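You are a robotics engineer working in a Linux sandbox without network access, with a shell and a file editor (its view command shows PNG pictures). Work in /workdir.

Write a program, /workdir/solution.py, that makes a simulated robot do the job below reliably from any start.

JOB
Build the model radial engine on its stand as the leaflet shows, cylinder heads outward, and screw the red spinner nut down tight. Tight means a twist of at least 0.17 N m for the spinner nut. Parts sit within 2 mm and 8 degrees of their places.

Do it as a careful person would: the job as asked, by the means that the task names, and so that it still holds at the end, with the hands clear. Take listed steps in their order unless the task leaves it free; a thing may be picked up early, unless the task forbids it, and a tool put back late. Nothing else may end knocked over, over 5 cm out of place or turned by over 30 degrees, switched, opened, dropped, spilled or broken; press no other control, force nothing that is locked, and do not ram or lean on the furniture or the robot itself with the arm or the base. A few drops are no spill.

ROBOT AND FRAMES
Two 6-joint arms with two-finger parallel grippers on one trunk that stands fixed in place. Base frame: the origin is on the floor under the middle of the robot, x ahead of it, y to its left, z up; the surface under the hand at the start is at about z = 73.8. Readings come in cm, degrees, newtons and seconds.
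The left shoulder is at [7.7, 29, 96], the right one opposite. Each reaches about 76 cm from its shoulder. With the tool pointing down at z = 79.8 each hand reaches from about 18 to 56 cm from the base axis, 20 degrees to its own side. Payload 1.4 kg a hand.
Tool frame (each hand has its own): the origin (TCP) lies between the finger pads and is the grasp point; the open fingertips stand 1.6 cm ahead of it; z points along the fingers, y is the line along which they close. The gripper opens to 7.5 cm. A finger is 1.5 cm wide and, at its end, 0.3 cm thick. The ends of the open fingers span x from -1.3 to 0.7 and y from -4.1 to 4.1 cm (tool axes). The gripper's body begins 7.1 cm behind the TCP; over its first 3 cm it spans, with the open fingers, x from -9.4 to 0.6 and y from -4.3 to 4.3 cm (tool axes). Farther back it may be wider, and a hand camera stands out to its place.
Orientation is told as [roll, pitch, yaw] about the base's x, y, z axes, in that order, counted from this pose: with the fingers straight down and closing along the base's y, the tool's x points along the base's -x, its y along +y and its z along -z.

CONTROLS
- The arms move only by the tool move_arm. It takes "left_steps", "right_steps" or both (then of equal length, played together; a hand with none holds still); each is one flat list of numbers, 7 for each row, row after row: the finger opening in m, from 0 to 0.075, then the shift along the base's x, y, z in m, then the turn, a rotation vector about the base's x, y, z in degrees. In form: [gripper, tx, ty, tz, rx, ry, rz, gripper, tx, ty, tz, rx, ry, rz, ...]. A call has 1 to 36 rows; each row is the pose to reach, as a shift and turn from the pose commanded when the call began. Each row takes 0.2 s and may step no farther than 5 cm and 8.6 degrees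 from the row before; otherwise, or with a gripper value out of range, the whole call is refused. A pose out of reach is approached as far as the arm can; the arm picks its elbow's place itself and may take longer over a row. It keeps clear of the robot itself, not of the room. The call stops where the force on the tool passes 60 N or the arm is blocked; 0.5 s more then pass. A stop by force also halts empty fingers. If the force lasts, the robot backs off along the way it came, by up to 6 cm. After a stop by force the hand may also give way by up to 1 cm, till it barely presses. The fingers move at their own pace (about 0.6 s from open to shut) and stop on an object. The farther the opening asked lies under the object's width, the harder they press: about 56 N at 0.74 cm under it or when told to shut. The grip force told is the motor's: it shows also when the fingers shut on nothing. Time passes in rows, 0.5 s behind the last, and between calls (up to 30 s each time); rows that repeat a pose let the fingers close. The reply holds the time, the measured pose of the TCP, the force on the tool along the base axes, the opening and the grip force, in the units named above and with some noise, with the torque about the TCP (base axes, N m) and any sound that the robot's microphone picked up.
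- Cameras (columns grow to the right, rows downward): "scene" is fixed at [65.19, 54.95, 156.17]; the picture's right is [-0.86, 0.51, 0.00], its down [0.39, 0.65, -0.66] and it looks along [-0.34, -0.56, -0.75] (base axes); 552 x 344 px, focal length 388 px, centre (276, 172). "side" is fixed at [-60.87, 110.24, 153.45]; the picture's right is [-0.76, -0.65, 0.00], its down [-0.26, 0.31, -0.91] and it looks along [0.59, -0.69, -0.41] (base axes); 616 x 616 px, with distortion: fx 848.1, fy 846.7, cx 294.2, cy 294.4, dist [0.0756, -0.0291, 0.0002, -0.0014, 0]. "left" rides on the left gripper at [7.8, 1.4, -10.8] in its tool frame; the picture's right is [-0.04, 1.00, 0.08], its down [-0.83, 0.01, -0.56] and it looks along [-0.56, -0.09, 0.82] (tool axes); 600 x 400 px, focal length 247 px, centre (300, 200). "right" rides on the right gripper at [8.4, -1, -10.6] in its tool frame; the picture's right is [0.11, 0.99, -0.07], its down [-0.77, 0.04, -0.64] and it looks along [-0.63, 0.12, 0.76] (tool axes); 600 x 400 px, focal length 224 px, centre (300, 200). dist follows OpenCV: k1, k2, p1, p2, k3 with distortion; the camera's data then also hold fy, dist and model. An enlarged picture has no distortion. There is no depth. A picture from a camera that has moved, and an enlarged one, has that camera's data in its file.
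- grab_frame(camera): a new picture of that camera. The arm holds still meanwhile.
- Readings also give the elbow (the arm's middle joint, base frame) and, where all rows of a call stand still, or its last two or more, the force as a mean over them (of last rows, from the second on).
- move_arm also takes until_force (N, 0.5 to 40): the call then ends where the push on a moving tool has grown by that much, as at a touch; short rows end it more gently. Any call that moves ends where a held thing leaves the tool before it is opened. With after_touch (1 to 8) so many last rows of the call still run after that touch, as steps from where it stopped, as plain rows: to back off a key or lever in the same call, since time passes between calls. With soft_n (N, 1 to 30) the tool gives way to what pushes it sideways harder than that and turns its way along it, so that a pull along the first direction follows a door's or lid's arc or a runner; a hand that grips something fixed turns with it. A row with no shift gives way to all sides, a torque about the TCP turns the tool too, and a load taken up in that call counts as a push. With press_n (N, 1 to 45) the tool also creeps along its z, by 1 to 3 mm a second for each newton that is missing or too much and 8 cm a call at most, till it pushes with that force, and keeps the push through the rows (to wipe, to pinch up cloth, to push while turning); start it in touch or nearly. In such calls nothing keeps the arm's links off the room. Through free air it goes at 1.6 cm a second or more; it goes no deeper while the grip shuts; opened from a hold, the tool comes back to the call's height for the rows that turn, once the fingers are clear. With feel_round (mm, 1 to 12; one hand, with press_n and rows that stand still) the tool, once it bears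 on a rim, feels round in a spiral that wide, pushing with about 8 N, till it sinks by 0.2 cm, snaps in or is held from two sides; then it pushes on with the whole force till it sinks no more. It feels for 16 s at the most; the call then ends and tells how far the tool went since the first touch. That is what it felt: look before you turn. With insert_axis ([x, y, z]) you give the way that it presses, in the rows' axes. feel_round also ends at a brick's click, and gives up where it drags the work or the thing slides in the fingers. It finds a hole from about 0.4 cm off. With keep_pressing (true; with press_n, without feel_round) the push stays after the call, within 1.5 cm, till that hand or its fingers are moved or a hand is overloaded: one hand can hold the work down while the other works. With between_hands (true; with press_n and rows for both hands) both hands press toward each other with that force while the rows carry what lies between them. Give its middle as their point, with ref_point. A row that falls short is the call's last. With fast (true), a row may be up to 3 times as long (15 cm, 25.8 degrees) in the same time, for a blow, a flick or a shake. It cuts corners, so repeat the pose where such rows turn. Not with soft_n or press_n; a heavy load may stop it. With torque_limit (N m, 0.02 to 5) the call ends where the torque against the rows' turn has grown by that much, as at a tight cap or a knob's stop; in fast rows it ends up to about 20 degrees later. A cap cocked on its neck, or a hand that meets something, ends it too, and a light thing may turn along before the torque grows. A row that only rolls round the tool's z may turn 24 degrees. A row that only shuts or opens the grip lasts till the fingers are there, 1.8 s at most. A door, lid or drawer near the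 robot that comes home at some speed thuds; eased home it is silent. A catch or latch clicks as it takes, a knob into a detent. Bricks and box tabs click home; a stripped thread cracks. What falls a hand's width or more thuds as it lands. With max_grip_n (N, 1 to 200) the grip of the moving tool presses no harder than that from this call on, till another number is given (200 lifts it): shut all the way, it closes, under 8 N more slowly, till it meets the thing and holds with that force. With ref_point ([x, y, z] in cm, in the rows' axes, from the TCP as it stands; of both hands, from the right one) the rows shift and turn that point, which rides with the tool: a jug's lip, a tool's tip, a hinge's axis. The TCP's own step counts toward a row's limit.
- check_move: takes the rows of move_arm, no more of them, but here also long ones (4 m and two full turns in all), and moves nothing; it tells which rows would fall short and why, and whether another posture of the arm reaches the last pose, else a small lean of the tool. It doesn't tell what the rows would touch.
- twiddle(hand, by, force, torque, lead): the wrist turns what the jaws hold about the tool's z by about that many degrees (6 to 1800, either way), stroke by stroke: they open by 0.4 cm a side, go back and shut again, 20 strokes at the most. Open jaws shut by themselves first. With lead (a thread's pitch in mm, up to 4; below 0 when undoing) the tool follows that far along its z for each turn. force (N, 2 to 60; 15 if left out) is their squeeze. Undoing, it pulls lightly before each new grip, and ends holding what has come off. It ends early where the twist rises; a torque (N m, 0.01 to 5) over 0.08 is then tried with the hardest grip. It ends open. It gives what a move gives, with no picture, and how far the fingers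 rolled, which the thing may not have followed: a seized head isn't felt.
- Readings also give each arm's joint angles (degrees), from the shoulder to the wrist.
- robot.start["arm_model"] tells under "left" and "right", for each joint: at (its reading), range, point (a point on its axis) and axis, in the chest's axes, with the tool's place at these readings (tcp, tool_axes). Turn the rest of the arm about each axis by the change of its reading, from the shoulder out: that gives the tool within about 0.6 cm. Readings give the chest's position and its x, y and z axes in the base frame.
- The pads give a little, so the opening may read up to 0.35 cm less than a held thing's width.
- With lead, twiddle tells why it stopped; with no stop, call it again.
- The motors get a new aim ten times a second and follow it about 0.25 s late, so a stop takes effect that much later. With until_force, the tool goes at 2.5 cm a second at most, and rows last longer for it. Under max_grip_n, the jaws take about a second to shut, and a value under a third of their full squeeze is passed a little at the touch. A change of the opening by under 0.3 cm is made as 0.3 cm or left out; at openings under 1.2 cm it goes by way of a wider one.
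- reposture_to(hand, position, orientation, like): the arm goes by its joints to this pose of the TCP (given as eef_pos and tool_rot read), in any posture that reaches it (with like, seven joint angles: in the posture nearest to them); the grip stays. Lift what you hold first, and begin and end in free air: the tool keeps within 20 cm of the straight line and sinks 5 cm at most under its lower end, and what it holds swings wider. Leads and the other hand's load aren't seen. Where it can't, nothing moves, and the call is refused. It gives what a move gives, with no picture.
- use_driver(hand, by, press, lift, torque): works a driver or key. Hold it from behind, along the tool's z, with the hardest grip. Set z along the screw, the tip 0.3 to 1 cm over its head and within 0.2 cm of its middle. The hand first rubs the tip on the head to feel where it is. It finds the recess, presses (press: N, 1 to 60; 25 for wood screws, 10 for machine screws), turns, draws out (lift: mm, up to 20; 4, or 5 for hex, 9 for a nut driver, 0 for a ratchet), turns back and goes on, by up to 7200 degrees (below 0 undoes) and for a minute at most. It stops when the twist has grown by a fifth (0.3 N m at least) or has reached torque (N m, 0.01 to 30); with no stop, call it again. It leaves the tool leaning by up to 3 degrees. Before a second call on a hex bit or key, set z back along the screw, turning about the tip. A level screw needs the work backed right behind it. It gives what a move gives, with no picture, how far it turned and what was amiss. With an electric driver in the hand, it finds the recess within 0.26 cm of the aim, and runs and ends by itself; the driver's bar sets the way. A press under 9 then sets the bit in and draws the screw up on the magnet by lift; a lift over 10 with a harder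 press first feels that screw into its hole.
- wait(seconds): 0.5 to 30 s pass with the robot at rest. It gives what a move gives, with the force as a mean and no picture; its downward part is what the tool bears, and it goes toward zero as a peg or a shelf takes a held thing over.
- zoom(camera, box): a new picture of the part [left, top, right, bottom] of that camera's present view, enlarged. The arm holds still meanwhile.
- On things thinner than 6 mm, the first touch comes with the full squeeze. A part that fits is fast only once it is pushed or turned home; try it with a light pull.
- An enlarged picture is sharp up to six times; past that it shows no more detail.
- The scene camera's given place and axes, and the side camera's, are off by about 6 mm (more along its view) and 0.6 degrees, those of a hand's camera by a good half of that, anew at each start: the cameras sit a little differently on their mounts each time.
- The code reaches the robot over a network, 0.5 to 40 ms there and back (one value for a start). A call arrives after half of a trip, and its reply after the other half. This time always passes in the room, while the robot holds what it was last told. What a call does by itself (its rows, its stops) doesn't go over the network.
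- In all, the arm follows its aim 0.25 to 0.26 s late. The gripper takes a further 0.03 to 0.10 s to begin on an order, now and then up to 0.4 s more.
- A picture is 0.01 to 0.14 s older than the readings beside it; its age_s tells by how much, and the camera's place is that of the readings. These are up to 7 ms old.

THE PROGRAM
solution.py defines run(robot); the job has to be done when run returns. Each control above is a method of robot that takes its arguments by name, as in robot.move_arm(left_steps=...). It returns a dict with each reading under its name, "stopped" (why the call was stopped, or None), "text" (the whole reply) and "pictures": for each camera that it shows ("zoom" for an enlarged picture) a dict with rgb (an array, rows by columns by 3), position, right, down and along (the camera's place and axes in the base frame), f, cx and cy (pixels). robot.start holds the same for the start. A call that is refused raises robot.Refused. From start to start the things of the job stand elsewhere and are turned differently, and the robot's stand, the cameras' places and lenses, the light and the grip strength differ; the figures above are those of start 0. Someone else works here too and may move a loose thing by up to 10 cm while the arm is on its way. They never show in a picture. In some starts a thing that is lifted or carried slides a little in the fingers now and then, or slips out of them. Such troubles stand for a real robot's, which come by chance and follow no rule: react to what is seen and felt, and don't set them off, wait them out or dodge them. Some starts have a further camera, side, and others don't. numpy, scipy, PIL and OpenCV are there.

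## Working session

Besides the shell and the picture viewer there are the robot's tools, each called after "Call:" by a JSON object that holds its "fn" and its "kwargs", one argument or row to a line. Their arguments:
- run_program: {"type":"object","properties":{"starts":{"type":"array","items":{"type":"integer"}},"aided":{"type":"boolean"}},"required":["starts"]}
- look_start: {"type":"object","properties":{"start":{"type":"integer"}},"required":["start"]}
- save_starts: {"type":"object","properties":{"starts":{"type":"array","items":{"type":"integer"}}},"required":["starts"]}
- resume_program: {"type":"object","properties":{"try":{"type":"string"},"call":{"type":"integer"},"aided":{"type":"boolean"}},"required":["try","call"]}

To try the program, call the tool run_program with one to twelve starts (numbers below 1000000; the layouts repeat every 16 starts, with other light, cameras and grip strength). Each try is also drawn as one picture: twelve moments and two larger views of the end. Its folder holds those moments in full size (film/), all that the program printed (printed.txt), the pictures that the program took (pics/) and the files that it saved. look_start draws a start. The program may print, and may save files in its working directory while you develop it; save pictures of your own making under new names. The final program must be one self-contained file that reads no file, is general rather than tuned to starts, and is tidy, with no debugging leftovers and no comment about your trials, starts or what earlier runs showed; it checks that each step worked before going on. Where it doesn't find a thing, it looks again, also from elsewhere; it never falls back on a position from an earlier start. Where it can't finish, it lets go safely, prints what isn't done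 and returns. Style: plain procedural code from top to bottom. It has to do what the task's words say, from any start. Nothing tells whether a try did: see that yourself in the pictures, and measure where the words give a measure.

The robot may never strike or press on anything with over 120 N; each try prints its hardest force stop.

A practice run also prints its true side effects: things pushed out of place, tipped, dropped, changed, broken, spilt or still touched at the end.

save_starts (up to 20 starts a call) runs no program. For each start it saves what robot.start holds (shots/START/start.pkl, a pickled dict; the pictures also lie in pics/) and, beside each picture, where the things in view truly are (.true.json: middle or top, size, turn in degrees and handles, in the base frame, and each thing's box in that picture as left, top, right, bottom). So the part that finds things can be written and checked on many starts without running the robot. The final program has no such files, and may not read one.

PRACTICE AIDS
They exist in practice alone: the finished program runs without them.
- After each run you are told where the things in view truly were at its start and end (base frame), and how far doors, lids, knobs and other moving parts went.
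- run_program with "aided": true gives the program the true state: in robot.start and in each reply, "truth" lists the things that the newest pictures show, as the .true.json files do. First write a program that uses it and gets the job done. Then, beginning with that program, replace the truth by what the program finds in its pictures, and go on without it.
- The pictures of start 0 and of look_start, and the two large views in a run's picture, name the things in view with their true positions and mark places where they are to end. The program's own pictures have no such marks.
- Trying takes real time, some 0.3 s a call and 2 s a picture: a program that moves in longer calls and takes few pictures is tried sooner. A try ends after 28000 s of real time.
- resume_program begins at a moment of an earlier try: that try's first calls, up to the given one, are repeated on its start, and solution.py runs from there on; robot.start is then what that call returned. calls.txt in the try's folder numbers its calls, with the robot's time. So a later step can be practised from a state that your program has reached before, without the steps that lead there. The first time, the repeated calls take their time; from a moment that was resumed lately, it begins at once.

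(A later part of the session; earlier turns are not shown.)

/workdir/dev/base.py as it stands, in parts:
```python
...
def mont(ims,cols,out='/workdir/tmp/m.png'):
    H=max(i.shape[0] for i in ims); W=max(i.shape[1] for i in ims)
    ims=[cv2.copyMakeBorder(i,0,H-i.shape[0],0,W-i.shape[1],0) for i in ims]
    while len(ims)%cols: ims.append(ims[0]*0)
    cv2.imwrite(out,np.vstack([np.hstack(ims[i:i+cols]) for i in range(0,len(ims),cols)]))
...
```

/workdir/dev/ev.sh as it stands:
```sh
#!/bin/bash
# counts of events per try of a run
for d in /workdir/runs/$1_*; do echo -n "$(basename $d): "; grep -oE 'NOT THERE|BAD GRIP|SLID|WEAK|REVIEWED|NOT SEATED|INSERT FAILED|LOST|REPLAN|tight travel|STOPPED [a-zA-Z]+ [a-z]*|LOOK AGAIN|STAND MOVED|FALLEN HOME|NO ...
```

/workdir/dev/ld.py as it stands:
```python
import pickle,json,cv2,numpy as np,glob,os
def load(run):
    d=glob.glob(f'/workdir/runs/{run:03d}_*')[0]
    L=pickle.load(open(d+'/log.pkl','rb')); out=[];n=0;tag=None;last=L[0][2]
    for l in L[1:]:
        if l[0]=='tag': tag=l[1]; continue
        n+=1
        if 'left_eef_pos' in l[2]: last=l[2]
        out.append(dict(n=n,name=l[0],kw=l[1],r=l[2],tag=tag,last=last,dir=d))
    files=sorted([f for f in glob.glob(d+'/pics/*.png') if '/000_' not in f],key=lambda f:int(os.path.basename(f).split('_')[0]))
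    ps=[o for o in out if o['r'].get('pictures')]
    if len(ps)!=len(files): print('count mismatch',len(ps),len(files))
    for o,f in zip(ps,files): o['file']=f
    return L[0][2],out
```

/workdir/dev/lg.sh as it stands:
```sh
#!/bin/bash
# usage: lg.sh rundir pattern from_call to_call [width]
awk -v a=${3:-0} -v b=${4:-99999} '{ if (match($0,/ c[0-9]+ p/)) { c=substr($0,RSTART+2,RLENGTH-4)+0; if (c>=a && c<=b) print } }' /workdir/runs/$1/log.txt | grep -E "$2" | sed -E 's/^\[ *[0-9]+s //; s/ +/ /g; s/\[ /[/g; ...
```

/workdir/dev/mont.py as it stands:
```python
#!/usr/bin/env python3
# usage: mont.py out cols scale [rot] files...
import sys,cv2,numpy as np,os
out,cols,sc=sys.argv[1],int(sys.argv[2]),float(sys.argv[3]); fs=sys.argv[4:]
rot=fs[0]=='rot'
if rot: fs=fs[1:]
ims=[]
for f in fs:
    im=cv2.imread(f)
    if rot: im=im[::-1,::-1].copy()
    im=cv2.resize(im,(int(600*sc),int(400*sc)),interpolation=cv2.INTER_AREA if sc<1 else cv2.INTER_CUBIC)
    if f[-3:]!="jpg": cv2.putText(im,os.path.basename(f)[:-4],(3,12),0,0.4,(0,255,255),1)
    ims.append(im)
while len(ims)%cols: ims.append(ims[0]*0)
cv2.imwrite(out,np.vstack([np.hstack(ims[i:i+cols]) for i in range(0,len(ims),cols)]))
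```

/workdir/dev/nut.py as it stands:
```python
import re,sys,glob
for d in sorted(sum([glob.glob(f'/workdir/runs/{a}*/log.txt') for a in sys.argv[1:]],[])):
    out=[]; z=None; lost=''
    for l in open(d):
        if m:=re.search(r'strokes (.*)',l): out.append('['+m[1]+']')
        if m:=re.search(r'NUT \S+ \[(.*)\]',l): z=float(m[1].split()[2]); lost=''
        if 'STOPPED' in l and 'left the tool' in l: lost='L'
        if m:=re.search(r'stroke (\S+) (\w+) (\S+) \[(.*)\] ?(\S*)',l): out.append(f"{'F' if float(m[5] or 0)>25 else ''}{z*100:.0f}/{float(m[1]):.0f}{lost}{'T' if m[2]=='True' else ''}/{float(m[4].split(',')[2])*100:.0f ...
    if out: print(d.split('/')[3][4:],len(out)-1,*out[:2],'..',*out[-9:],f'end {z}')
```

```bash
cd /workdir && bash dev/ev.sh 026; python3 dev/nut.py 026 | cut -c1-260; for s in 11 24 30 52 58 60; do echo == $s; sh dev/lg.sh 026_start$s 'ring at|RING|nudge' 0 9999 130; done
```

```text
026_start11: 7 ASKEW;2 BAD GRIP;1 INSERT FAILED;2 KEY;15 LOOK AGAIN;4 NO PLAN;11 NOT THERE;3 REVIEWED;2 STOPPED stopped in;10 WEAK;7 down 1;4 down 2;4 down 3;3 down 4;2 down 5;2 down 6;2 down 7;9 held hidden;2 tight travel;
026_start24: 1 INSERT FAILED;2 KEY;1 REVIEWED;2 STOPPED stopped in;11 WEAK;1 down 1;4 held hidden;3 tight travel;
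026_start30: 1 FALLEN HOME;2 KEY;2 STOPPED stopped in;1 WEAK;6 down 1;1 down 2;2 held hidden;3 tight travel;
026_start49: 1 BAD GRIP;2 INSERT FAILED;4 LOOK AGAIN;4 NO PLAN;1 NOT THERE;1 REPLAN;2 down 1;2 down 2;2 down 3;2 down 4;2 down 5;2 down 6;2 down 7;
026_start52: 4 KEY;1 LOOK AGAIN;1 LOST;1 REVIEWED;1 SLID;4 STOPPED stopped in;21 WEAK;3 down 1;1 down 2;4 held hidden;2 tight travel;
026_start57: 2 ASKEW;1 BAD GRIP;7 LOOK AGAIN;4 NO PLAN;4 NOT THERE;
026_start58: 1 ASKEW;1 BAD GRIP;2 KEY;1 REVIEWED;1 SLID;2 STOPPED stopped in;19 WEAK;4 down 1;4 held hidden;
026_start60: 2 FALLEN HOME;2 KEY;1 LOOK AGAIN;1 NOT THERE;1 REVIEWED;2 STOPPED stopped in;26 WEAK;3 down 1;1 down 2;3 held hidden;4 tight travel;
start11 26 [left 23 45.0] 68/110/6 .. 18/110/7 15/110/9 11/110/7 9/110/7 5/110/5 3/110/8 F3/44/36 F3/9T/10 F2/11T/16 end 0.02
start24 16 [right 31 15.0] 56/149/8 .. F31/44/9 32/150/9 27/149/7 22/149/6 19/150/6 16/149/7 9/149/16 7/0T/2 F7/16T/8 end 0.09
start30 15 [right 31 7.5] 57/150/9 .. F37/45/4 F37/44/6 36/149/13 30/150/10 27/149/9 22/150/7 14/150/4 14/116T/2 F15/10T/4 end 0.07
start52 19 [left 31 15.0] 64/150/5 .. 34/150/6 26/150/7 25/150/7 20/150/8 15/150/2 11/60T/-1 F11/45/8 9/126T/1 F5/8T/3 end 0.07
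start58 16 [right 29 37.5] 55/140/5 .. 32/140/6 28/140/4 25/140/9 21/140/8 17/140/9 12/140/5 11/140/5 8/58T/-6 F5/24T/5 end 0.01
start60 16 [right 28 37.5] 55/135/8 .. 31/135/7 27/135/10 23/135/8 19/135/5 14/135/11 12/135/7 6/134/19 F3/12T/7 F5/7T/9 end 0.09
== 11
c758 p459] ring at [-0.05 -0.14 0. 0.37 -0.34 9.62]
c758 p459] nudge right 1.67 0.36 37.5
c761 p461] RING 0.78 894 [-0.12 -0.11 0.01 0.13 0.01 9.47]
c768 p463] RING 0.78 810 [-0.13 -0.11 0.01 0.17 0.03 9.43]
c769 p463] nudged 0.15 apart 0.35 beyond -0.04 tips 0.4 2.01 1.99
c772 p465] RING 0.77 772 [-0.02 0.19 0. 0.11 0.06 9.87]
c773 p465] nudge right 3.16 8.47 52.5
c776 p467] RING 0.77 723 [-0. 0.2 0. -0.03 -0.11 9.73]
c780 p469] RING 0.77 684 [0.08 0.19 -0.01 -0.06 -0.17 9.78]
c781 p469] nudged 0.16 apart 0.35 beyond -0.04 tips 0.35 2.01 1.99
c784 p471] RING 0.78 663 [0.11 -0.11 -0.01 -0.06 -0.22 9.1]
c785 p471] nudge right 2.33 1.22 45.0
c788 p473] RING 0.76 669 [0.09 -0.1 -0.02 0.17 -0.07 9.24]
c792 p475] RING 0.72 593 [0.1 -0.09 -0.02 0.14 -0.21 9.1]
c793 p475] nudged 0.13 apart 0.55 beyond -0.04 tips 0.57 2.42 2.39
c796 p477] RING 0.71 590 [-0.02 0.01 -0.01 0.15 -0.14 9.24]
== 24
c379 p184] ring at [0.15 0.1 0. 0.23 -0.19 0.06]
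c379 p184] nudge left 4.43 5.01 30.0
c383 p186] RING 0.84 843 [0.14 0.2 0.07 0.06 -0.08 0.13]
c389 p188] RING 0.85 688 [0.14 0.2 0.05 -0.04 -0.08 0.11]
c390 p188] nudged 0.23 apart 0.41 beyond -0.04 tips 0.38 2.19 2.23
c393 p190] RING 0.84 716 [-0.1 0.04 0.05 -0.03 -0.11 -0.14]
c394 p190] nudge left 0.84 0.73 22.5
c397 p192] RING 0.85 978 [-0.1 0.03 0.09 0.1 -0.05 -0.1]
c402 p194] RING 0.84 907 [-0.1 0.05 0.08 0.11 -0.04 -0.04]
c403 p194] nudged 0.11 apart 0.49 beyond -0.04 tips 0.38 2.34 2.35
c406 p196] RING 0.84 920 [0.11 0.03 0.08 0.12 -0.04 0.56]
== 30
c388 p201] ring at [0.16 -0.07 0. 0.56 -0.41 5.23]
c388 p201] nudge right 0.61 4.63 15.0
c392 p203] RING 0.88 1168 [0.16 -0.1 0.02 0.23 -0.24 5.1]
c397 p205] RING 0.87 1059 [0.16 -0.1 0.02 0.25 -0.26 5.12]
c398 p205] nudged 0.19 apart 0.61 beyond -0.04 tips 0.47 2.52 2.48
c401 p207] RING 0.87 1001 [-0.14 0.01 0.03 0.26 -0.27 3.74]
c402 p207] nudge right 0.31 1.31 7.5
c405 p209] RING 0.84 1239 [-0.14 0.05 -0. 0.15 -0.26 3.82]
c409 p211] RING 0.83 1114 [-0.14 0.05 -0.01 0.11 -0.24 3.81]
c410 p211] nudged 0.14 apart 0.36 beyond -0.04 tips 0.52 2.02 1.98
c413 p213] RING 0.84 1143 [0.12 0.02 -0.01 0.12 -0.2 3.43]
c414 p213] nudge right 0.92 4.41 15.0
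c418 p215] RING 0.88 1304 [0.13 0.05 0.05 -0.09 0.01 3.46]
c422 p217] RING 0.87 1181 [0.14 0.05 0.06 -0.12 -0.04 3.49]
c423 p217] nudged 0.14 apart 0.45 beyond -0.04 tips 0.4 2.22 2.18
c426 p219] RING 0.86 1131 [-0.15 0.03 0.06 -0.08 -0.12 3.48]
c427 p219] nudge right 2.04 2.26 37.5
c431 p221] RING 0.82 970 [-0.18 -0.02 -0. 0.09 -0.18 3.42]
c435 p223] RING 0.83 886 [-0.17 -0.01 -0.01 0.15 -0.2 3.39]
c436 p223] nudged 0.16 apart 0.33 beyond -0.04 tips 0.32 1.97 1.98
c439 p225] RING 0.82 877 [0.24 -0. -0.02 0.17 -0.15 3.81]
c440 p225] nudge right 1.19 2.01 22.5
c443 p227] RING 0.86 1078 [0.26 -0.04 0.03 0.23 -0.11 3.71]
c447 p229] RING 0.84 906 [0.26 -0.04 0.02 0.26 -0.08 3.72]
c448 p229] nudged 0.26 apart 0.5 beyond -0.04 tips 0.34 2.3 2.28
c451 p231] RING 0.84 876 [-0.14 -0.06 0.02 0.29 -0.12 4.38]
c454 p233] ring at [-0.16 -0.03 0. 0.23 -0.07 0.03]
c454 p233] nudge right 1.46 10.62 7.5
c459 p235] RING 0.87 1248 [-0.19 -0.02 0.02 0.15 -0.28 0.23]
c463 p237] RING 0.87 1212 [-0.19 -0.02 0.02 0.14 -0.28 0.21]
c464 p237] nudged 0.19 apart 0.58 beyond -0.04 tips 0.35 2.47 2.48
c467 p239] RING 0.86 1250 [0.14 0.1 0.02 0.11 -0.12 -1.07]
c468 p239] nudge right 1.76 4.88 0.0
c473 p241] RING 0.81 1290 [0.2 0.09 0.05 0.26 0.1 -1.2]
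c477 p243] RING 0.79 1040 [0.19 0.09 0.04 0.28 0.13 -1.21]
c478 p243] nudged 0.2 apart 0.28 beyond -0.04 tips 0.3 1.87 1.88
c481 p245] RING 0.78 953 [-0.07 -0.1 0.04 0.24 0.09 -1.59]
== 52
c423 p228] ring at [0.05 0.11 0. 0.29 -0.19 10.12]
c423 p228] nudge right 2.18 6.88 30.0
c426 p230] RING 0.83 1089 [0.06 0.13 0.04 -0.25 -0.05 10.09]
c432 p232] RING 0.83 1047 [0.07 0.13 0.05 -0.16 -0.09 10.08]
c433 p232] nudged 0.15 apart 0.51 beyond -0.04 tips 0.67 2.3 2.27
c436 p234] RING 0.83 1067 [-0. -0.19 0.05 -0.14 -0.11 10.2]
c437 p234] nudge right 0.55 2.59 15.0
c442 p236] RING 0.83 1163 [-0.05 -0.22 0.01 0.02 -0.38 10.27]
c447 p238] RING 0.84 1042 [-0.05 -0.23 0.01 0.04 -0.37 10.3]
c448 p238] nudged 0.23 apart 0.62 beyond -0.04 tips 0.45 2.52 2.48
c451 p240] RING 0.82 993 [-0.02 0.12 0.01 -0.03 -0.34 10.06]
c452 p240] nudge right 1.22 3.28 30.0
c455 p242] RING 0.79 977 [0.01 0.15 -0. 0.01 -0.28 10.14]
c460 p244] RING 0.8 920 [-0.02 0.15 0.01 0.01 -0.16 10.16]
c461 p244] nudged 0.15 apart 0.52 beyond -0.04 tips 0.31 2.32 2.27
c464 p246] RING 0.79 890 [0.04 -0.06 0. 0.02 -0.19 10.03]
== 58
c408 p194] ring at [0.07 0. 0. -0. -0.51 15.04]
== 60
c443 p241] ring at [0.17 0.03 0. 0.77 -0.51 9.67]
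c443 p241] nudge right 3.97 7.46 37.5
c448 p243] RING 0.83 1368 [0.19 0.01 0.07 0.07 0.27 9.72]
c453 p245] RING 0.83 1264 [0.19 0.02 0.07 -0.01 0.21 9.71]
c454 p245] nudged 0.19 apart 0.61 beyond -0.04 tips 0.05 2.47 2.46
c457 p247] RING 0.83 1169 [-0.14 -0.02 0.06 0.06 0.14 10.09]
c458 p247] nudge right 0.65 3.01 15.0
c463 p249] RING 0.82 1151 [-0.18 -0.06 0.05 0.27 -0.29 10.07]
c467 p251] RING 0.79 1157 [-0.19 -0.07 0.02 0.38 -0.17 10.05]
c468 p251] nudged 0.2 apart 0.57 beyond -0.04 tips 0.6 2.41 2.37
c471 p253] RING 0.8 1212 [0.24 0.01 0.04 0.21 -0.1 10.18]
c472 p253] nudge right 3.32 11.13 45.0
c475 p255] RING 0.78 787 [0.28 -0.04 0.01 -0.04 -0.09 10.27]
c479 p257] RING 0.76 684 [0.28 -0.03 0.01 0.02 0.01 10.37]
c480 p257] nudged 0.28 apart 0.68 beyond -0.04 tips 0.64 2.62 2.66
c483 p259] RING 0.76 713 [-0.2 -0.02 0. 0.08 0.09 10.14]
c484 p259] nudge right 2.51 0.74 45.0
c487 p261] RING 0.76 855 [-0.24 0. 0.01 0.05 -0.17 9.93]
c491 p263] RING 0.74 751 [-0.24 -0. 0.01 0.02 -0.19 9.82]
c492 p263] nudged 0.24 apart 0.48 beyond -0.04 tips 0.4 2.22 2.27
c495 p265] RING 0.74 747 [0.18 0.01 -0. -0.02 -0.17 10.2]
c496 p265] nudge left 5.86 3.78 45.0
c502 p267] RING 0.77 697 [0.24 0.15 0.01 0.12 0.22 10.09]
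c510 p269] RING 0.77 604 [0.11 0.18 0.01 0.08 0.32 10.53]
c511 p269] nudged 0.13 apart 0.48 beyond -0.04 tips 0.1 2.21 2.18
c514 p271] RING 0.8 576 [-0.08 0.16 0. 0.13 0.34 10.77]
c517 p273] ring at [-0.09 0.07 0. 0.09 -0.17 0.32]
c517 p273] nudge right 0.8 0.9 22.5
c522 p275] RING 0.79 1123 [-0.14 0.06 0.03 0.08 -0.22 0.29]
c526 p277] RING 0.77 1056 [-0.14 0.06 0.03 0.07 -0.23 0.24]
c527 p277] nudged 0.15 apart 0.67 beyond -0.04 tips 0.51 2.6 2.56
c530 p279] RING 0.77 1021 [0.09 -0.12 0.03 0.06 -0.23 0.6]
c531 p279] nudge right 1.01 2.38 22.5
c534 p281] RING 0.81 1103 [0.11 -0.17 0.05 0.16 -0.16 0.71]
c538 p283] RING 0.79 951 [0.11 -0.16 0.03 0.12 -0.16 0.67]
c539 p283] nudged 0.19 apart 0.62 beyond -0.04 tips 0.39 2.5 2.46
c542 p285] RING 0.79 911 [-0.11 0.14 0.04 0.09 -0.13 0.62]
c543 p285] nudge right 2.38 3.12 37.5
c546 p287] RING 0.77 960 [-0.16 0.19 0.03 0.06 -0.16 0.6]
c550 p289] RING 0.78 888 [-0.13 0.19 0. 0. -0.13 0.52]
c551 p289] nudged 0.23 apart 0.62 beyond -0.04 tips 0.44 2.5 2.46
c554 p291] RING 0.77 873 [0.06 -0.13 0. 0.01 -0.09 0.71]
c555 p291] nudge right 2.79 10.2 22.5
c558 p293] RING 0.81 1109 [0.1 -0.16 0.04 0.08 -0.07 0.8]
c562 p295] RING 0.8 950 [0.08 -0.17 0.03 0.03 -0.08 0.82]
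c563 p295] nudged 0.18 apart 0.59 beyond -0.04 tips 0.45 2.44 2.46
c566 p297] RING 0.8 943 [-0.08 0.19 0.04 0.02 -0.12 0.33]
c567 p297] nudge right 3.0 8.37 30.0
c570 p299] RING 0.78 1021 [-0.09 0.26 0.03 0.02 -0.37 0.39]
c574 p301] RING 0.78 964 [-0.09 0.26 0.02 -0.03 -0.28 0.3]
c575 p301] nudged 0.28 apart 0.75 beyond -0.04 tips 0.59 2.76 2.75
c578 p303] RING 0.76 960 [-0.02 -0.17 0.02 0.02 -0.26 0.55]
c581 p305] ring at [0.05 -0.19 0. 0.09 -0.44 0.01]
c581 p305] nudge right 3.54 2.51 52.5
c584 p307] RING 0.73 813 [-0. -0.25 0.02 0.15 -0.14 -0.]
c588 p309] RING 0.7 695 [0.04 -0.23 -0.01 0.1 -0.06 2.]
c589 p309] nudged 0.24 apart 0.37 beyond -0.04 tips 0.31 2.0 1.95
c592 p311] RING 0.73 680 [-0.06 0.18 -0.01 0.01 -0.09 -1.16]
c593 p311] nudge left 3.64 3.63 15.0
c597 p313] RING 0.8 1182 [-0.08 0.25 0.03 -0.04 -0.31 -0.66]
c601 p315] RING 0.8 1041 [-0.08 0.25 0.03 0.02 -0.3 -0.68]
c602 p315] nudged 0.26 apart 0.53 beyond -0.04 tips 0.54 2.32 2.37
c605 p317] RING 0.8 1011 [0.02 -0.17 0.04 0.04 -0.25 -0.89]
c606 p317] nudge left 1.94 3.8 37.5
c609 p319] RING 0.79 936 [0.04 -0.2 0.01 0.03 0.02 19.08]
c613 p321] RING 0.8 853 [0.05 -0.21 -0. -0.05 -0.01 -1.02]
c614 p321] nudged 0.21 apart 0.64 beyond -0.04 tips 0.58 2.55 2.56
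c617 p323] RING 0.8 821 [-0.04 0.22 -0.01 -0.04 0.04 -0.62]
c618 p323] nudge left 2.13 5.44 37.5
c621 p325] RING 0.81 933 [-0.08 0.27 0.01 0.02 -0.25 -0.46]
c625 p327] RING 0.8 812 [-0.07 0.26 0.01 -0.12 -0.29 -0.72]
c626 p327] nudged 0.26 apart 0.5 beyond -0.04 tips 0.5 2.26 2.27
c629 p329] RING 0.8 846 [-0.06 -0.15 0.01 -0.1 -0.21 0.51]
```

```bash
cd /workdir && sh dev/lg.sh 026_start49 '.' 60 9999 200 | grep -v sighting | head -50; echo; sh dev/lg.sh 026_start57 '.' 60 9999 200 | grep -v sighting | head -50
```

```text
c72 p54] mount left [-0.29 -0.03 0.28 -0.07 0.07 -0.38] 0.87
c72 p54] mount right [0.07 0.03 0.33 0.22 0.02 -0.24] 0.85
c72 p54] calibration [2.95 0.69 -1.79 0. 0. -0. 0.06 -0.67 -0.17 -0.12 -0.28 0.17 -0.18 -0. 0.41 0.02 0.18 -0.05 0. -0.02 -0.01 0.03 0.96 -0.06 -0.36 -1.44 1.91 0.29 -0. 0.46 -0.01 0.21 0.15
c72 p54] socket [5.2 5.08 5.12 5.11 5.08 5.19 5.07 5.31 5.08]
c72 p54] leaflet 0.9 0.9 [17.83 1.94 -0.47]
c72 p54] doubtful [('steel gear', 0.64, array([54., 24., 77.]))]
c72 p54] ==== checkpoint 72 built 0
c72 p54] plan crankshaft 2 [50.43 23.68] [('l', 0.8, 30), ('l', 1.1, 29)] 
c75 p55] lying crankshaft 0.75 [-0.26 -0.04 -0.12 -0.39 1.85 0.82] lean 1.89 z -0.12
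c77 p55] at [0. -0.05 0.05 0.27 0.24 -0.06]
c78 p55] shut 0.97 1.05 [0.05 -0.06 0.04 -0.13 0.23 -0.26]
c80 p56] held [0.69 0.73 0.73] 323 [-0.35 -0.05 0.55 0.47 -2.46 0.55] gap 0.97 
c82 p57] held [0.7] 332 [0.01 0.01 -0. -0.03 0.26 0.19] gap 0.97 
c83 p58] engine 0.84 1095 [-0.08 0.01 -0.1 -0.08 0.07 0.04] 
c85 p59] held [0.7] 330 [0. -0. 0.01 0.85 0.46 1.67] gap 0.97 
c86 p60] engine 0.83 1170 [-0.08 0.01 -0.1 -0.1 0.04 0.04] 
c86 p60] rel [-0.08 -0.07 1.74 0.29 0.38 -2.12]
c87 p60] down 0 [0.06 -0.25 0.73 -0.32 -0.13 -0.09] [2.9, -2.8, 6.8]
c88 p61] held [0.7] 277 [-0.06 -0.02 0.04 0.43 -0.71 0.42] gap 0.97 
c89 p62] engine 0.79 1250 [-0.06 0. -0.15 -0.04 0.09 0.08] 
c89 p62] sits? crankshaft [0.08 -0.3 0.76 -0.98 -0.61 -0.7] along -0.06 across 0.82
c91 p63] held [0.71] 333 [0.06 0.02 -0.04 -0.56 0.51 -0.69] gap 0.97 
c92 p64] engine 0.83 1201 [-0.04 0.04 -0.08 -0.04 0.02 0.09] 
c92 p64] rel [-0.23 0.07 1.42 0.71 0.66 0.76]
c93 p64] down 1 [0.28 -0.45 0.54 -0.95 -0.71 -0.4] [0.7, -1.4, 3.1]
c94 p65] held [0.69] 271 [-0.01 -0. 0. 0.03 -0.18 0.04] gap 0.97 
c95 p66] engine 0.8 1223 [-0.04 0.07 -0.15 -0.02 0.01 0.13] 
c95 p66] sits? crankshaft [0.29 -0.49 0.62 -1.09 -0.83 -0.48] along 0.27 across 0.8
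c97 p67] held [0.68] 284 [-0.01 0. -0. 0.04 -0.14 0.06] gap 0.97 
c98 p68] engine 0.82 1207 [-0.06 0.03 -0.06 -0.04 0.08 0.06] 
c98 p68] rel [-0.09 0.3 1.12 0.36 0.19 0.03]
c99 p68] down 2 [0.06 -0.18 0.7 -0.95 -0.41 0.01] [1.3, -2.5, 8.3]
c100 p69] held [0.71] 277 [-0.03 -0.03 0.03 0.53 -0.12 0.67] gap 0.97 
c101 p70] engine 0.79 1260 [-0.08 0.03 -0.16 0.05 0.08 0.09] 
c101 p70] sits? crankshaft [0.09 -0.22 0.78 -1.24 -0.41 -0.86] along -0.11 across 0.81
c103 p71] held [0.7] 333 [0.04 0.02 -0.03 -0.46 0.42 -0.61] gap 0.97 
c104 p72] engine 0.82 1168 [-0.07 -0.01 -0.06 -0.02 0.07 0.03] 
c104 p72] rel [-0.16 0.17 1.37 0.7 0.7 0.52]
c105 p72] down 3 [0.11 -0.13 0.66 -0.76 -0.58 -0.39] [1.1, -2.2, 7.2]
c106 p73] held [0.69] 276 [-0.01 -0. 0. 0.03 -0.16 0.05] gap 0.97 
c107 p74] engine 0.79 1257 [-0.02 0.07 -0.16 -0. 0.02 0.08] 
c107 p74] sits? crankshaft [0.07 -0.22 0.77 -0.89 -0.65 -0.5] along -0.12 across 0.8
c109 p75] held [0.67] 284 [-0.01 -0. 0. 0.02 -0.05 0.05] gap 0.97 
c110 p76] engine 0.82 1226 [0. 0.04 -0.07 -0.06 0. 0.13] 
c110 p76] rel [-0.2 0.24 1.07 0.48 0.32 -0.19]
c111 p76] down 4 [0.12 -0.04 0.68 -0.42 -0.49 0.12] [2.2, -3.4, 8.2]
c112 p77] held [0.7] 276 [-0.03 -0.02 0.02 0.45 -0.29 0.52] gap 0.97 
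c113 p78] engine 0.79 1265 [-0.08 0.01 -0.17 -0.04 0.14 0.09] 
c113 p78] sits? crankshaft [0.2 -0.05 0.77 -0.74 -0.75 -0.5] along -0.15 across 0.78
c115 p79] held [0.7] 333 [0.05 0.01 -0.04 -0.13 0.61 -0.1] gap 0.97 

c72 p54] mount left [0.41 0.3 -0.34 0.34 0.29 -0.1] 0.89
c72 p54] mount right [-0.83 -0.07 1.28 0.23 0.51 0.15] 0.85
c72 p54] calibration [-1.06 0.96 3.51 0. 0. 0.52 -0.04 -0.66 -0.5 0.08 -0.95 -0.9 1.24 -0. 0.45 0.2 0.19 0.03 0. -0.02 -0.09 -0.02 -0.82 -0.24 -0.02 -1.13 -1.77 -0.5 -0. 0.16 0.04 0.22 -0.01
c72 p54] socket [5.05 5.09 5.08 5.05 5.18 5.04 5.27 5.04 5.17]
c72 p54] leaflet 0.86 0.9 [18.27 1.32 -0.49]
c72 p54] doubtful []
c72 p54] ==== checkpoint 72 built 0
c72 p54] plan crankshaft 4 [58.69 14.07] [('l', 1.0, 30), ('l', 0.8, 30), ('r', 0.3, 14), ('r', 0.5, 14)] 
c75 p55] lying crankshaft 0.77 [-0.36 -0.03 0.1 9.2 7.17 6.66] lean 11.66 z 0.1
c83 p55] at [0.09 -0.04 0.08 -0.19 0.04 0.17]
c84 p55] shut 0.0 0.95 [0.1 -0.07 0.08 -0.3 -0.03 0.03]
c84 p55] BAD GRIP 0.0
c87 p56] lying crankshaft 0.28 [0.79 -1.2 -0.06 0.2 2.32 -1.2] lean 13.42 z 0.05
c87 p56] NOT THERE
c87 p56] ==== checkpoint 87 built 0
c87 p56] LOOK AGAIN
c130 p92] doubtful [('crankshaft', 0.6, array([67., -1., 78.]))]
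c188 p140] doubtful [('crankshaft', 0.56, array([72., -2., 73.])), ('crankshaft', 0.51, array([70., -33., 75.])), ('brass gear', 0.72, array([39., 17., 74.])), ('brass gear', 0.61, array([57., -56., 7
c188 p140] found [('cylinder', [56.3, -41.6, 73.9], 0, 0.74), ('cylinder', [47.5, -37.4, 73.9], 0, 0.78), ('cylinder', [45.3, 8.1, 73.9], 0, 0.86), ('cylinder', [35.6, -16.6, 73.9], 0, 0.79), ('cylind
c188 p140] plan crankshaft 21 [72.02 -1.51] [('r', 11.5, 59), ('r', 4.6, 59)] 
c190 p141] lying crankshaft 0.29 [2.47 1.12 -0.01 3.42 1.61 0.12] lean 3.78 z -0.86
c190 p141] NOT THERE
c190 p141] ==== checkpoint 190 built 0
c190 p141] LOOK AGAIN
c234 p177] doubtful [('crankshaft', 0.68, array([67., -1., 79.]))]
c292 p225] doubtful [('crankshaft', 0.5, array([58., -54., 75.])), ('steel gear', 0.72, array([32., -44., 74.]))]
c292 p225] found [('steel gear', [32.4, -44.4, 74.1], 8, 0.72)]
c292 p225] NO PLAN
c292 p225] ==== checkpoint 292 built 0
c292 p225] LOOK AGAIN
c336 p261] doubtful [('crankshaft', 0.55, array([69., -9., 75.])), ('crankshaft', 0.55, array([70., -1., 75.])), ('crankshaft', 0.57, array([70., -21., 74.])), ('crankshaft', 0.55, array([70., -43., 7
c394 p309] doubtful [('crankshaft', 0.69, array([67., 0., 78.]))]
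c394 p309] found [('crankshaft', [66.9, 0.1, 78.2], 122, 0.69)]
c394 p309] plan crankshaft 33 [66.93 0.11] [('r', 4.1, 67), ('r', 0.6, 23), ('r', 1.9, 44), ('r', 2.6, 52)] ASKEW 0.3
c397 p310] lying crankshaft 0.44 [10.16 6.52 -3.42 -40.99 72.67 -64.39] lean 97.6 z 0.89
c397 p310] NOT THERE
c397 p310] ==== checkpoint 397 built 0
c397 p310] LOOK AGAIN
c442 p346] doubtful [('crankshaft', 0.59, array([67., -0., 78.]))]
c500 p394] doubtful [('crankshaft', 0.58, array([67., 0., 78.])), ('brass gear', 0.7, array([39., 17., 74.]))]
c500 p394] found [('brass gear', [39.4, 17.4, 73.9], 0, 0.7), ('crankshaft', [66.7, 0.1, 78.3], 123, 0.58)]
c500 p394] plan crankshaft 201 [66.74 0.1] [('r', 7.0, 62), ('r', 1.0, 30), ('r', 1.9, 44), ('r', 2.6, 52)] ASKEW 0.3
c502 p395] lying crankshaft 0.47 [3.92 -0.41 -3.92 -22.37 -28.07 -68.06] lean 91.08 z 0.57
c502 p395] NOT THERE
c502 p395] ==== checkpoint 502 built 0
c502 p395] LOOK AGAIN
c547 p431] doubtful [('cylinder', 0.72, array([57., -47., 74.])), ('cylinder', 0.62, array([26., -69., 73.])), ('cylinder', 0.63, array([73., -7., 74.])), ('cylinder', 0.51, array([56., -56., 75.])), 
c605 p479] doubtful [('crankshaft', 0.6, array([70., -33., 74.])), ('crankshaft', 0.5, array([69., -17., 75.]))]
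c605 p479] found [('cylinder', [57.4, -46.6, 73.9], 0, 0.72), ('steel gear', [32.4, -44.4, 73.9], 0, 0.72), ('crankshaft', [69.9, -32.9, 74.5], 91, 0.6)]
c605 p479] NO PLAN
```

```bash
cd /workdir && cat dev/mo.sh; sh dev/mo.sh 026_start49 3 1 55 56 59 61 62 73; sh dev/lg.sh 026_start49 'down|sits|INSERT|plan|lying|shut|BAD|NOT|found|doubt|PUT' 115 9999 170 | head -60
```

```text
#!/bin/bash
# usage: mo.sh rundir cols scale n...
d=$1; c=$2; s=$3; shift 3; fs=""; for n in "$@"; do fs="$fs $(printf "/workdir/runs/$d/o%04d.jpg" $n)"; done
rm -f /workdir/tmp/m.png; /workdir/dev/mont.py /workdir/tmp/m.png $c $s $fs
c117 p80] down 5 [-0.12 -0.17 0.73 -0.62 -0.59 -0.19] [3.6, -3.1, 8.3]
c119 p82] sits? crankshaft [-0.08 -0.18 0.78 -0.98 -0.9 -0.45] along -0.24 across 0.76
c123 p84] down 6 [0.09 -0.34 0.72 -0.95 -0.82 -0.21] [1.7, -2.5, 7.2]
c125 p86] sits? crankshaft [0.12 -0.38 0.77 -1.4 -1.14 -0.97] along 0.03 across 0.86
c129 p88] down 7 [-0.02 -0.06 0.71 -0.57 -0.5 -0.21] [2.4, -4.7, 8.1]
c131 p90] sits? crankshaft [0.02 -0.07 0.77 -0.68 -0.73 -0.23] along -0.25 across 0.74
c131 p90] INSERT FAILED
c139 p94] down 0 [0.1 -0.07 0.73 -0.05 0.11 -0.17] [2.9, -2.4, 7.1]
c141 p96] sits? crankshaft [0.11 -0.08 0.78 -0.17 -0.16 -0.13] along -0.19 across 0.77
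c145 p98] down 1 [0.39 -0.46 0.46 -0.85 -1.17 0.08] [0.3, -0.2, 5.3]
c147 p100] sits? crankshaft [0.43 -0.46 0.55 -1.02 -1.3 -0.17] along 0.37 across 0.75
c151 p102] down 2 [-0.01 -0.05 0.71 -0.56 -0.45 0.17] [2.8, -4.3, 9.1]
c153 p104] sits? crankshaft [0.03 -0.05 0.76 -0.82 -0.75 -0.1] along -0.25 across 0.72
c157 p106] down 3 [0.08 -0.12 0.69 -0.7 -0.7 -0.19] [1.4, -3.4, 8.3]
c159 p108] sits? crankshaft [0.08 -0.11 0.78 -0.86 -0.74 -0.22] along -0.19 across 0.77
c163 p110] down 4 [0.2 -0.22 0.72 -0.83 -0.7 0.05] [0.7, -1.7, 7.7]
c165 p112] sits? crankshaft [0.28 -0.24 0.77 -1.28 -1.27 -0.03] along 0.04 across 0.85
c169 p114] down 5 [-0.11 -0.06 0.72 -0.72 -0.57 0.] [0.9, -1.4, 7.7]
c171 p116] sits? crankshaft [-0.09 -0.15 0.77 -1.24 -0.92 -0.95] along -0.26 across 0.74
c175 p118] down 6 [-0.05 0.01 0.66 -0.41 -0.09 -0.31] [2.5, -4.6, 8.8]
c177 p120] sits? crankshaft [-0.04 -0.04 0.76 -0.95 -0.6 -0.82] along -0.3 across 0.7
c181 p122] down 7 [-0.17 -0.07 0.67 -0.28 -0.15 -0.2] [2.8, -3.9, 9.7]
c183 p124] sits? crankshaft [-0.18 -0.09 0.76 -0.7 -0.45 -0.56] along -0.36 across 0.69
c183 p124] INSERT FAILED
c189 p125] plan crankshaft 2 [47.18 6.43] [('r', 1.1, 30), ('r', 0.8, 29)] 
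c192 p126] lying crankshaft 0.77 [-0.66 0.72 0.25 -9.08 7.85 -6.67] lean 12.0 z 0.25
c192 p126] plan crankshaft 2 [46.52 7.14] [('l', 0.6, 24), ('l', 1.9, 29)] 
c195 p127] lying crankshaft 0.7 [0.23 -0.23 -0.26 10.49 -7.11 5.52] lean 1.69 z -0.01
c198 p127] shut 0.0 1.05 [-0.04 -0.06 0.03 -0.16 -0.07 -0.2]
c198 p127] BAD GRIP 0.0
c201 p128] lying crankshaft 0.45 [5.08 1.69 0.3 -1.23 11.94 -9.33] lean 11.99 z 0.3
c201 p128] NOT THERE
c244 p164] doubtful []
c302 p212] doubtful [('brass gear', 0.71, array([25., -33., 75.])), ('brass gear', 0.7, array([25., -33., 75.])), ('steel gear', 0.68, array([25., -40., 75.]))]
c302 p212] found [('cylinder', [27.5, -23.3, 74.8], 0, 0.82), ('cylinder', [34.6, -39.1, 74.8], 0, 0.79), ('cylinder', [25.6, 9.1, 74.3], 8, 0.76), ('cylinder', [53.1, 17
c346 p248] doubtful [('brass gear', 0.72, array([25., -34., 75.])), ('brass gear', 0.72, array([25., -34., 75.]))]
c404 p296] doubtful [('brass gear', 0.72, array([25., -33., 75.])), ('brass gear', 0.71, array([25., -33., 75.]))]
c404 p296] found [('brass gear', [24.8, -33.4, 74.8], 0, 0.72)]
c448 p332] doubtful [('crankshaft', 0.54, array([60., -2., 76.]))]
c506 p380] doubtful []
c506 p380] found []
c550 p416] doubtful [('steel gear', 0.62, array([51., 18., 77.]))]
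c608 p464] doubtful [('brass gear', 0.69, array([25., -33., 75.])), ('brass gear', 0.6, array([41., -28., 75.]))]
c608 p464] found [('brass gear', [24.7, -33.4, 74.8], 0, 0.69)]
```

View /workdir/tmp/m.png

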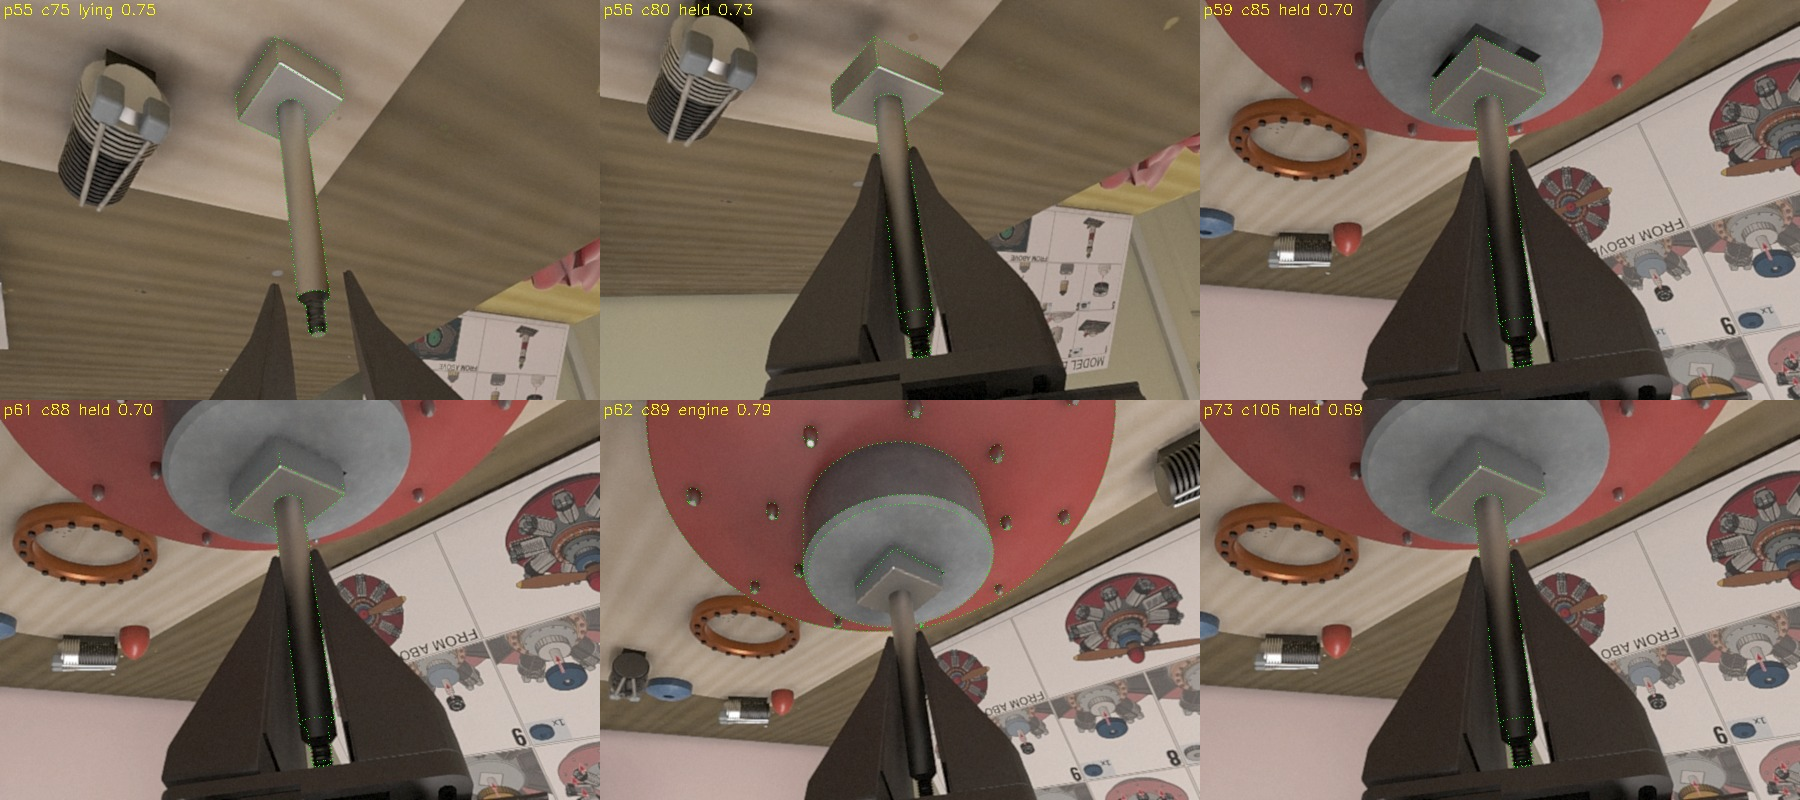

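```bash
cd /workdir && sed -n 60,100p dev/base.py; cat dev/truth.py; for d in runs/02[456]_*; do echo -n "$(basename $d) "; grep -m1 calibration $d/log.txt | sed -E 's/.*calibration \[ *//; s/ +/ /g' | cut -d' ' -f7 | tr '\n' ' '; grep -m1 'lying crank' $d/log.txt | sed -E 's/.*lying crankshaft//; s/ +/ /g; s/\[.*\]//' | tr '\n' ' ';  grep -m1 'shut' $d/log.txt | sed -E 's/.*shut//; s/\[.*//' | tr '\n' ' '; grep -m1 ' held ' $d/log.txt | sed -E 's/.* held//; s/ +/ /g; s/gap.*//' | tr '\n' ' '; grep -m1 -B400 'built 1$' $d/log.txt | grep -c ' down '; done
```

```text
    return par
def rd(r,h):
    T=shift(r[h+'_eef_pos']); T[:3,:3]=Rotation.from_euler('xyz',r[h+'_tool_rot'],degrees=True).as_matrix(); return T@POINT_DOWN
def rect(v,T,xr,yr,k,step=1):
    """rectify onto the xy plane of T"""
    X,Y=np.meshgrid(np.arange(xr[0],xr[1],1/k),np.arange(yr[0],yr[1],1/k))
    im=sample(np.ascontiguousarray(v.rgb[:,:,::-1]),project(v,carry(T,np.dstack([X,Y,0*X])))); im=(255*(im/255.)**.55).astype('uint8')
    for x in np.arange(np.ceil(xr[0]),xr[1],step):
        for y in np.arange(np.ceil(yr[0]),yr[1],step): cv2.circle(im,(int((x-xr[0])*k),int((y-yr[0])*k)),2 if x==0 or y==0 else 1,(0,255,0) if x%5 and y%5 else (0,0,255),-1)
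    cv2.putText(im,v.name,(3,12),0,0.4,(0,255,255),1)
    return im
def note(*a): print(*[round(float(x), 2) if isinstance(x, (float, np.floating)) else x for x in a])
def dump(*a): pass
def undump(run,name): return pickle.load(open(glob.glob(f'/workdir/runs/{run:03d}_*/{name}.pkl')[0],'rb'))
def old_survey(i):
    d=pickle.load(open(glob.glob(f'/workdir/runs/01[01]_start{i}/survey.pkl')[0],'rb'))
    for v in d['views']+[d['leaf']]:
        if v.rgb.shape[0]>400: v.rgb=np.ascontiguousarray(stitched([stitched(np.vsplit(c,2)).swapaxes(0,1) for c in np.hsplit(v.rgb,3)]).swapaxes(0,1))
    d['pan']=[v for v in d['views'] if v.rgb.shape[0]>400]; return d
SV=[0,3,4,5,9,10,11,14]
def runviews(rundir):
    out={}
    with open(f'/workdir/runs/{rundir}/views.pkl','rb') as f:
        while True:
            try: n,pose,fl,c,hand,tool,gap,rdg=pickle.load(f)
            except EOFError: break
            out[n]=Record(n=n,name=str(n),pose=pose,f=fl,centre=c,hand=hand,tool=tool,gap=gap,readings=rdg,own=gripper_bodies(tool,gap),wide=False)
    return out
def withpic(rundir,v):
    fs=sorted(glob.glob(f'/workdir/runs/{rundir}/pics/*zoom*.png'),key=lambda f:int(os.path.basename(f).split('_')[0]))
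    v.rgb=np.ascontiguousarray(cv2.imread(fs[v.n-1])[:,:,::-1]); return v
def loadw(path):
    w=pickle.load(open('/workdir/runs/'+path+'.pkl','rb')); resize_kit(w,w.scale)
    for p in w.loose+w.built: p.kind=w.kinds[p.kind.name]
    for a in w.arms.values(): a.aim_known=True
    w.furniture=[w.furniture[0],(w.stand_shape,w.stand),w.leaflet]
    w.engine=joined(w.stand_shape,*[moved(p.kind.shape,inverse(w.stand)@p.pose) for p in w.built]); return w
def panos(rundir,first,count):
    V=runviews(rundir); out=[]
    for k in range(count):
        tiles=[[withpic(rundir,V[first+6*k+3*r+c]) for c in range(3)] for r in range(2)]
import json,glob,sys
def truth(i):
    T={}
    for f in glob.glob(f'/workdir/shots/{i}/pics/*.true.json'):
        for t in json.load(open(f))['things']: T[(t['name'],tuple(t['centre']))]=t
    return list(T.values())
if __name__=='__main__':
    for t in truth(sys.argv[1]): print(t['name'],t['centre'],t['yaw'],t['tilt'])
024_start11 -0.04  0.73  lean 2.55 z -0.01  0.84 0.95   [0.41 0.71 0.71 0.71] 314 [ 0.33 -0.01 0.58 -1.15 1.63 -2.13]  2
024_start13 0.05  0.75  lean 2.45 z -0.11  0.95 1.04   [0.76] 318 [-0.16 -0.02 0.29 0.6 0.95 1.3 ]  2
024_start14 -0.07  0.79  lean 0.56 z -0.22  0.79 0.92   [0.79] 280 [ 0.07 -0. -0.05 -0.16 0.75 0.65]  1
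024_start15 -0.04  0.79  lean 1.2 z -0.12  0.84 0.95   [0.76] 322 [ 0.1 -0. -0.11 -0.48 2.67 -0.53]  1
024_start2 -0.  0.78  lean 12.9 z 0.05  0.85 0.99   [0.53] 362 [ 0.35 -0.16 -0.48 0.72 -5.6 -3.46]  2
024_start3 0.02  0.77  lean 2.31 z -0.15  0.91 1.01   [0.72] 322 [-0.2 -0. 0.29 1.88 -0.99 1.74]  1
024_start5 0.02  0.77  lean 1.46 z -0.1  0.93 1.01   [0.77] 333 [-0.09 0.01 0.17 0.05 -1.01 -0.1 ]  1
024_start6 0.05  0.84  lean 1.8 z 0.01  0.94 1.04   [0.82] 332 [ 0.11 0.02 -0.15 0.21 1.35 0.93]  2
025_start17 0.06  0.78  lean 1.73 z -0.12  0.99 1.05   [0.78] 319 [-0.17 0.01 0.23 -0.11 0.9 0.46]  1
025_start23 0.01  0.78  lean 1.09 z -0.15  0.94 1.0   [0.73] 327 [-0.04 -0.01 0.09 -0.03 1.61 0.4 ]  1
025_start24 0.01  0.76  lean 1.44 z -0.1  0.91 1.0   [0.76] 313 [-0.14 -0.02 0.19 0.25 0.67 0.61]  1
025_start28 0.01  0.8  lean 1.19 z -0.17  0.9 1.0   [0.79] 324 [ 0.01 -0.01 -0.01 -0.74 2.77 -0.93]  1
025_start30 -0.07  0.77  lean 0.86 z -0.16  0.82 0.92   [0.83] 318 [ 0.07 0. -0.04 0.06 1.46 0.08]  1
025_start32 -0.06  0.72  lean 1.18 z -0.09  0.84 0.93   [0.74] 303 [-0.05 -0.01 0.01 0.16 3.13 1.35]  1
025_start47 -0.04  0.75  lean 1.52 z -0.13  0.86 0.95   [0.78] 322 [ 0.11 -0. -0.11 0.03 3.51 0.42]  3
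026_start11 -0.04  0.73  lean 2.55 z -0.04  0.84 0.95   [0.74] 309 [-0.12 -0. 0.25 -1.02 1.65 -1. ]  1
026_start24 0.01  0.8  lean 2.13 z -0.24  0.91 1.0   [0.79] 323 [-0.03 -0.01 -0.07 -0.29 2.42 -0.85]  1
026_start30 -0.07  0.78  lean 0.79 z -0.16  0.82 0.92   [0.81] 313 [ 0.07 0. -0.04 0.12 1.43 0.2 ]  1
026_start49 0.06  0.75  lean 1.89 z -0.12  0.97 1.05   [0.69 0.73 0.73] 323 [-0.35 -0.05 0.55 0.47 -2.46 0.55]  0
026_start52 -0.01  0.8  lean 0.92 z -0.08  0.88 0.98   [0.83] 318 [ 0.04 -0.02 -0.06 -0.34 1.31 -0.9 ]  1
026_start57 -0.04  0.77  lean 11.66 z 0.1  0.0 0.95  0
026_start58 -0.  0.8  lean 11.97 z 0.12  2.11 0.99   [0.78] 323 [-0.1 -0. -0. -0.04 1.58 -0.37]  1
026_start60 0.01  0.75  lean 1.26 z -0.18  0.9 1.0   [0.78] 318 [-0.04 -0. -0.02 -0.59 2.74 -0.48]  1
```

```bash
cd /workdir && cat > tmp/cr1.py <<'EOF'
exec(open('/workdir/dev/base.py').read())
ims=[]
for run,n in (('026_start49',55),('026_start57',55),('026_start58',55)):
    im=cv2.imread(f'runs/{run}/o{n:04d}.jpg'); ims.append(cv2.resize(im[10:390,190:410],None,fx=2.6,fy=2.6,interpolation=cv2.INTER_CUBIC))
mont(ims,3)
EOF
python3 tmp/cr1.py; python3 - <<'EOF'
import json,glob
for i in range(16):
    T={}
    for f in glob.glob(f'/workdir/shots/{i}/pics/*.true.json'):
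        for t in json.load(open(f))['things']: T[t['name']]=t
    print(i,[ (k[:12],T[k].get('size')) for k in ('engine stand','model crankshaft','gear cover') if k in T])
EOF
```

```text
0 [('engine stand', [18.3, 18.3, 5.7]), ('model cranks', [2.6, 2.6, 9.2]), ('gear cover', [5.1, 5.1, 1.3])]
1 [('engine stand', [20.6, 20.6, 6.4]), ('model cranks', [3.0, 3.0, 10.4]), ('gear cover', [5.7, 5.7, 1.5])]
2 [('engine stand', [19.4, 19.4, 6.0]), ('model cranks', [2.8, 2.8, 9.8]), ('gear cover', [5.4, 5.4, 1.4])]
3 [('engine stand', [19.9, 19.9, 6.1]), ('model cranks', [2.9, 2.9, 10.0]), ('gear cover', [5.5, 5.5, 1.4])]
4 [('engine stand', [19.2, 19.2, 5.9]), ('model cranks', [2.8, 2.8, 9.7]), ('gear cover', [5.3, 5.3, 1.4])]
5 [('engine stand', [19.9, 19.9, 6.1]), ('model cranks', [2.9, 2.9, 10.0]), ('gear cover', [5.5, 5.5, 1.4])]
6 [('engine stand', [20.4, 20.4, 6.3]), ('model cranks', [2.9, 2.9, 10.3]), ('gear cover', [5.7, 5.7, 1.5])]
7 [('engine stand', [19.7, 19.7, 6.1]), ('model cranks', [2.8, 2.8, 10.0]), ('gear cover', [5.5, 5.5, 1.4])]
8 [('engine stand', [19.6, 19.6, 6.1]), ('model cranks', [2.8, 2.8, 9.9]), ('gear cover', [5.5, 5.5, 1.4])]
9 [('engine stand', [18.7, 18.7, 5.8]), ('model cranks', [2.7, 2.7, 9.4]), ('gear cover', [5.2, 5.2, 1.3])]
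10 [('engine stand', [19.4, 19.4, 6.0]), ('model cranks', [2.8, 2.8, 9.8]), ('gear cover', [5.4, 5.4, 1.4])]
11 [('engine stand', [18.6, 18.6, 5.8]), ('model cranks', [2.7, 2.7, 9.4]), ('gear cover', [5.2, 5.2, 1.3])]
12 [('engine stand', [19.6, 19.6, 6.1]), ('model cranks', [2.8, 2.8, 9.9]), ('gear cover', [5.5, 5.5, 1.4])]
13 [('engine stand', [20.3, 20.3, 6.3]), ('model cranks', [2.9, 2.9, 10.3]), ('gear cover', [5.7, 5.7, 1.5])]
14 [('engine stand', [18.1, 18.1, 5.6]), ('model cranks', [2.6, 2.6, 9.1]), ('gear cover', [5.0, 5.0, 1.3])]
15 [('engine stand', [18.7, 18.7, 5.8]), ('model cranks', [2.7, 2.7, 9.4]), ('gear cover', [5.2, 5.2, 1.3])]
```

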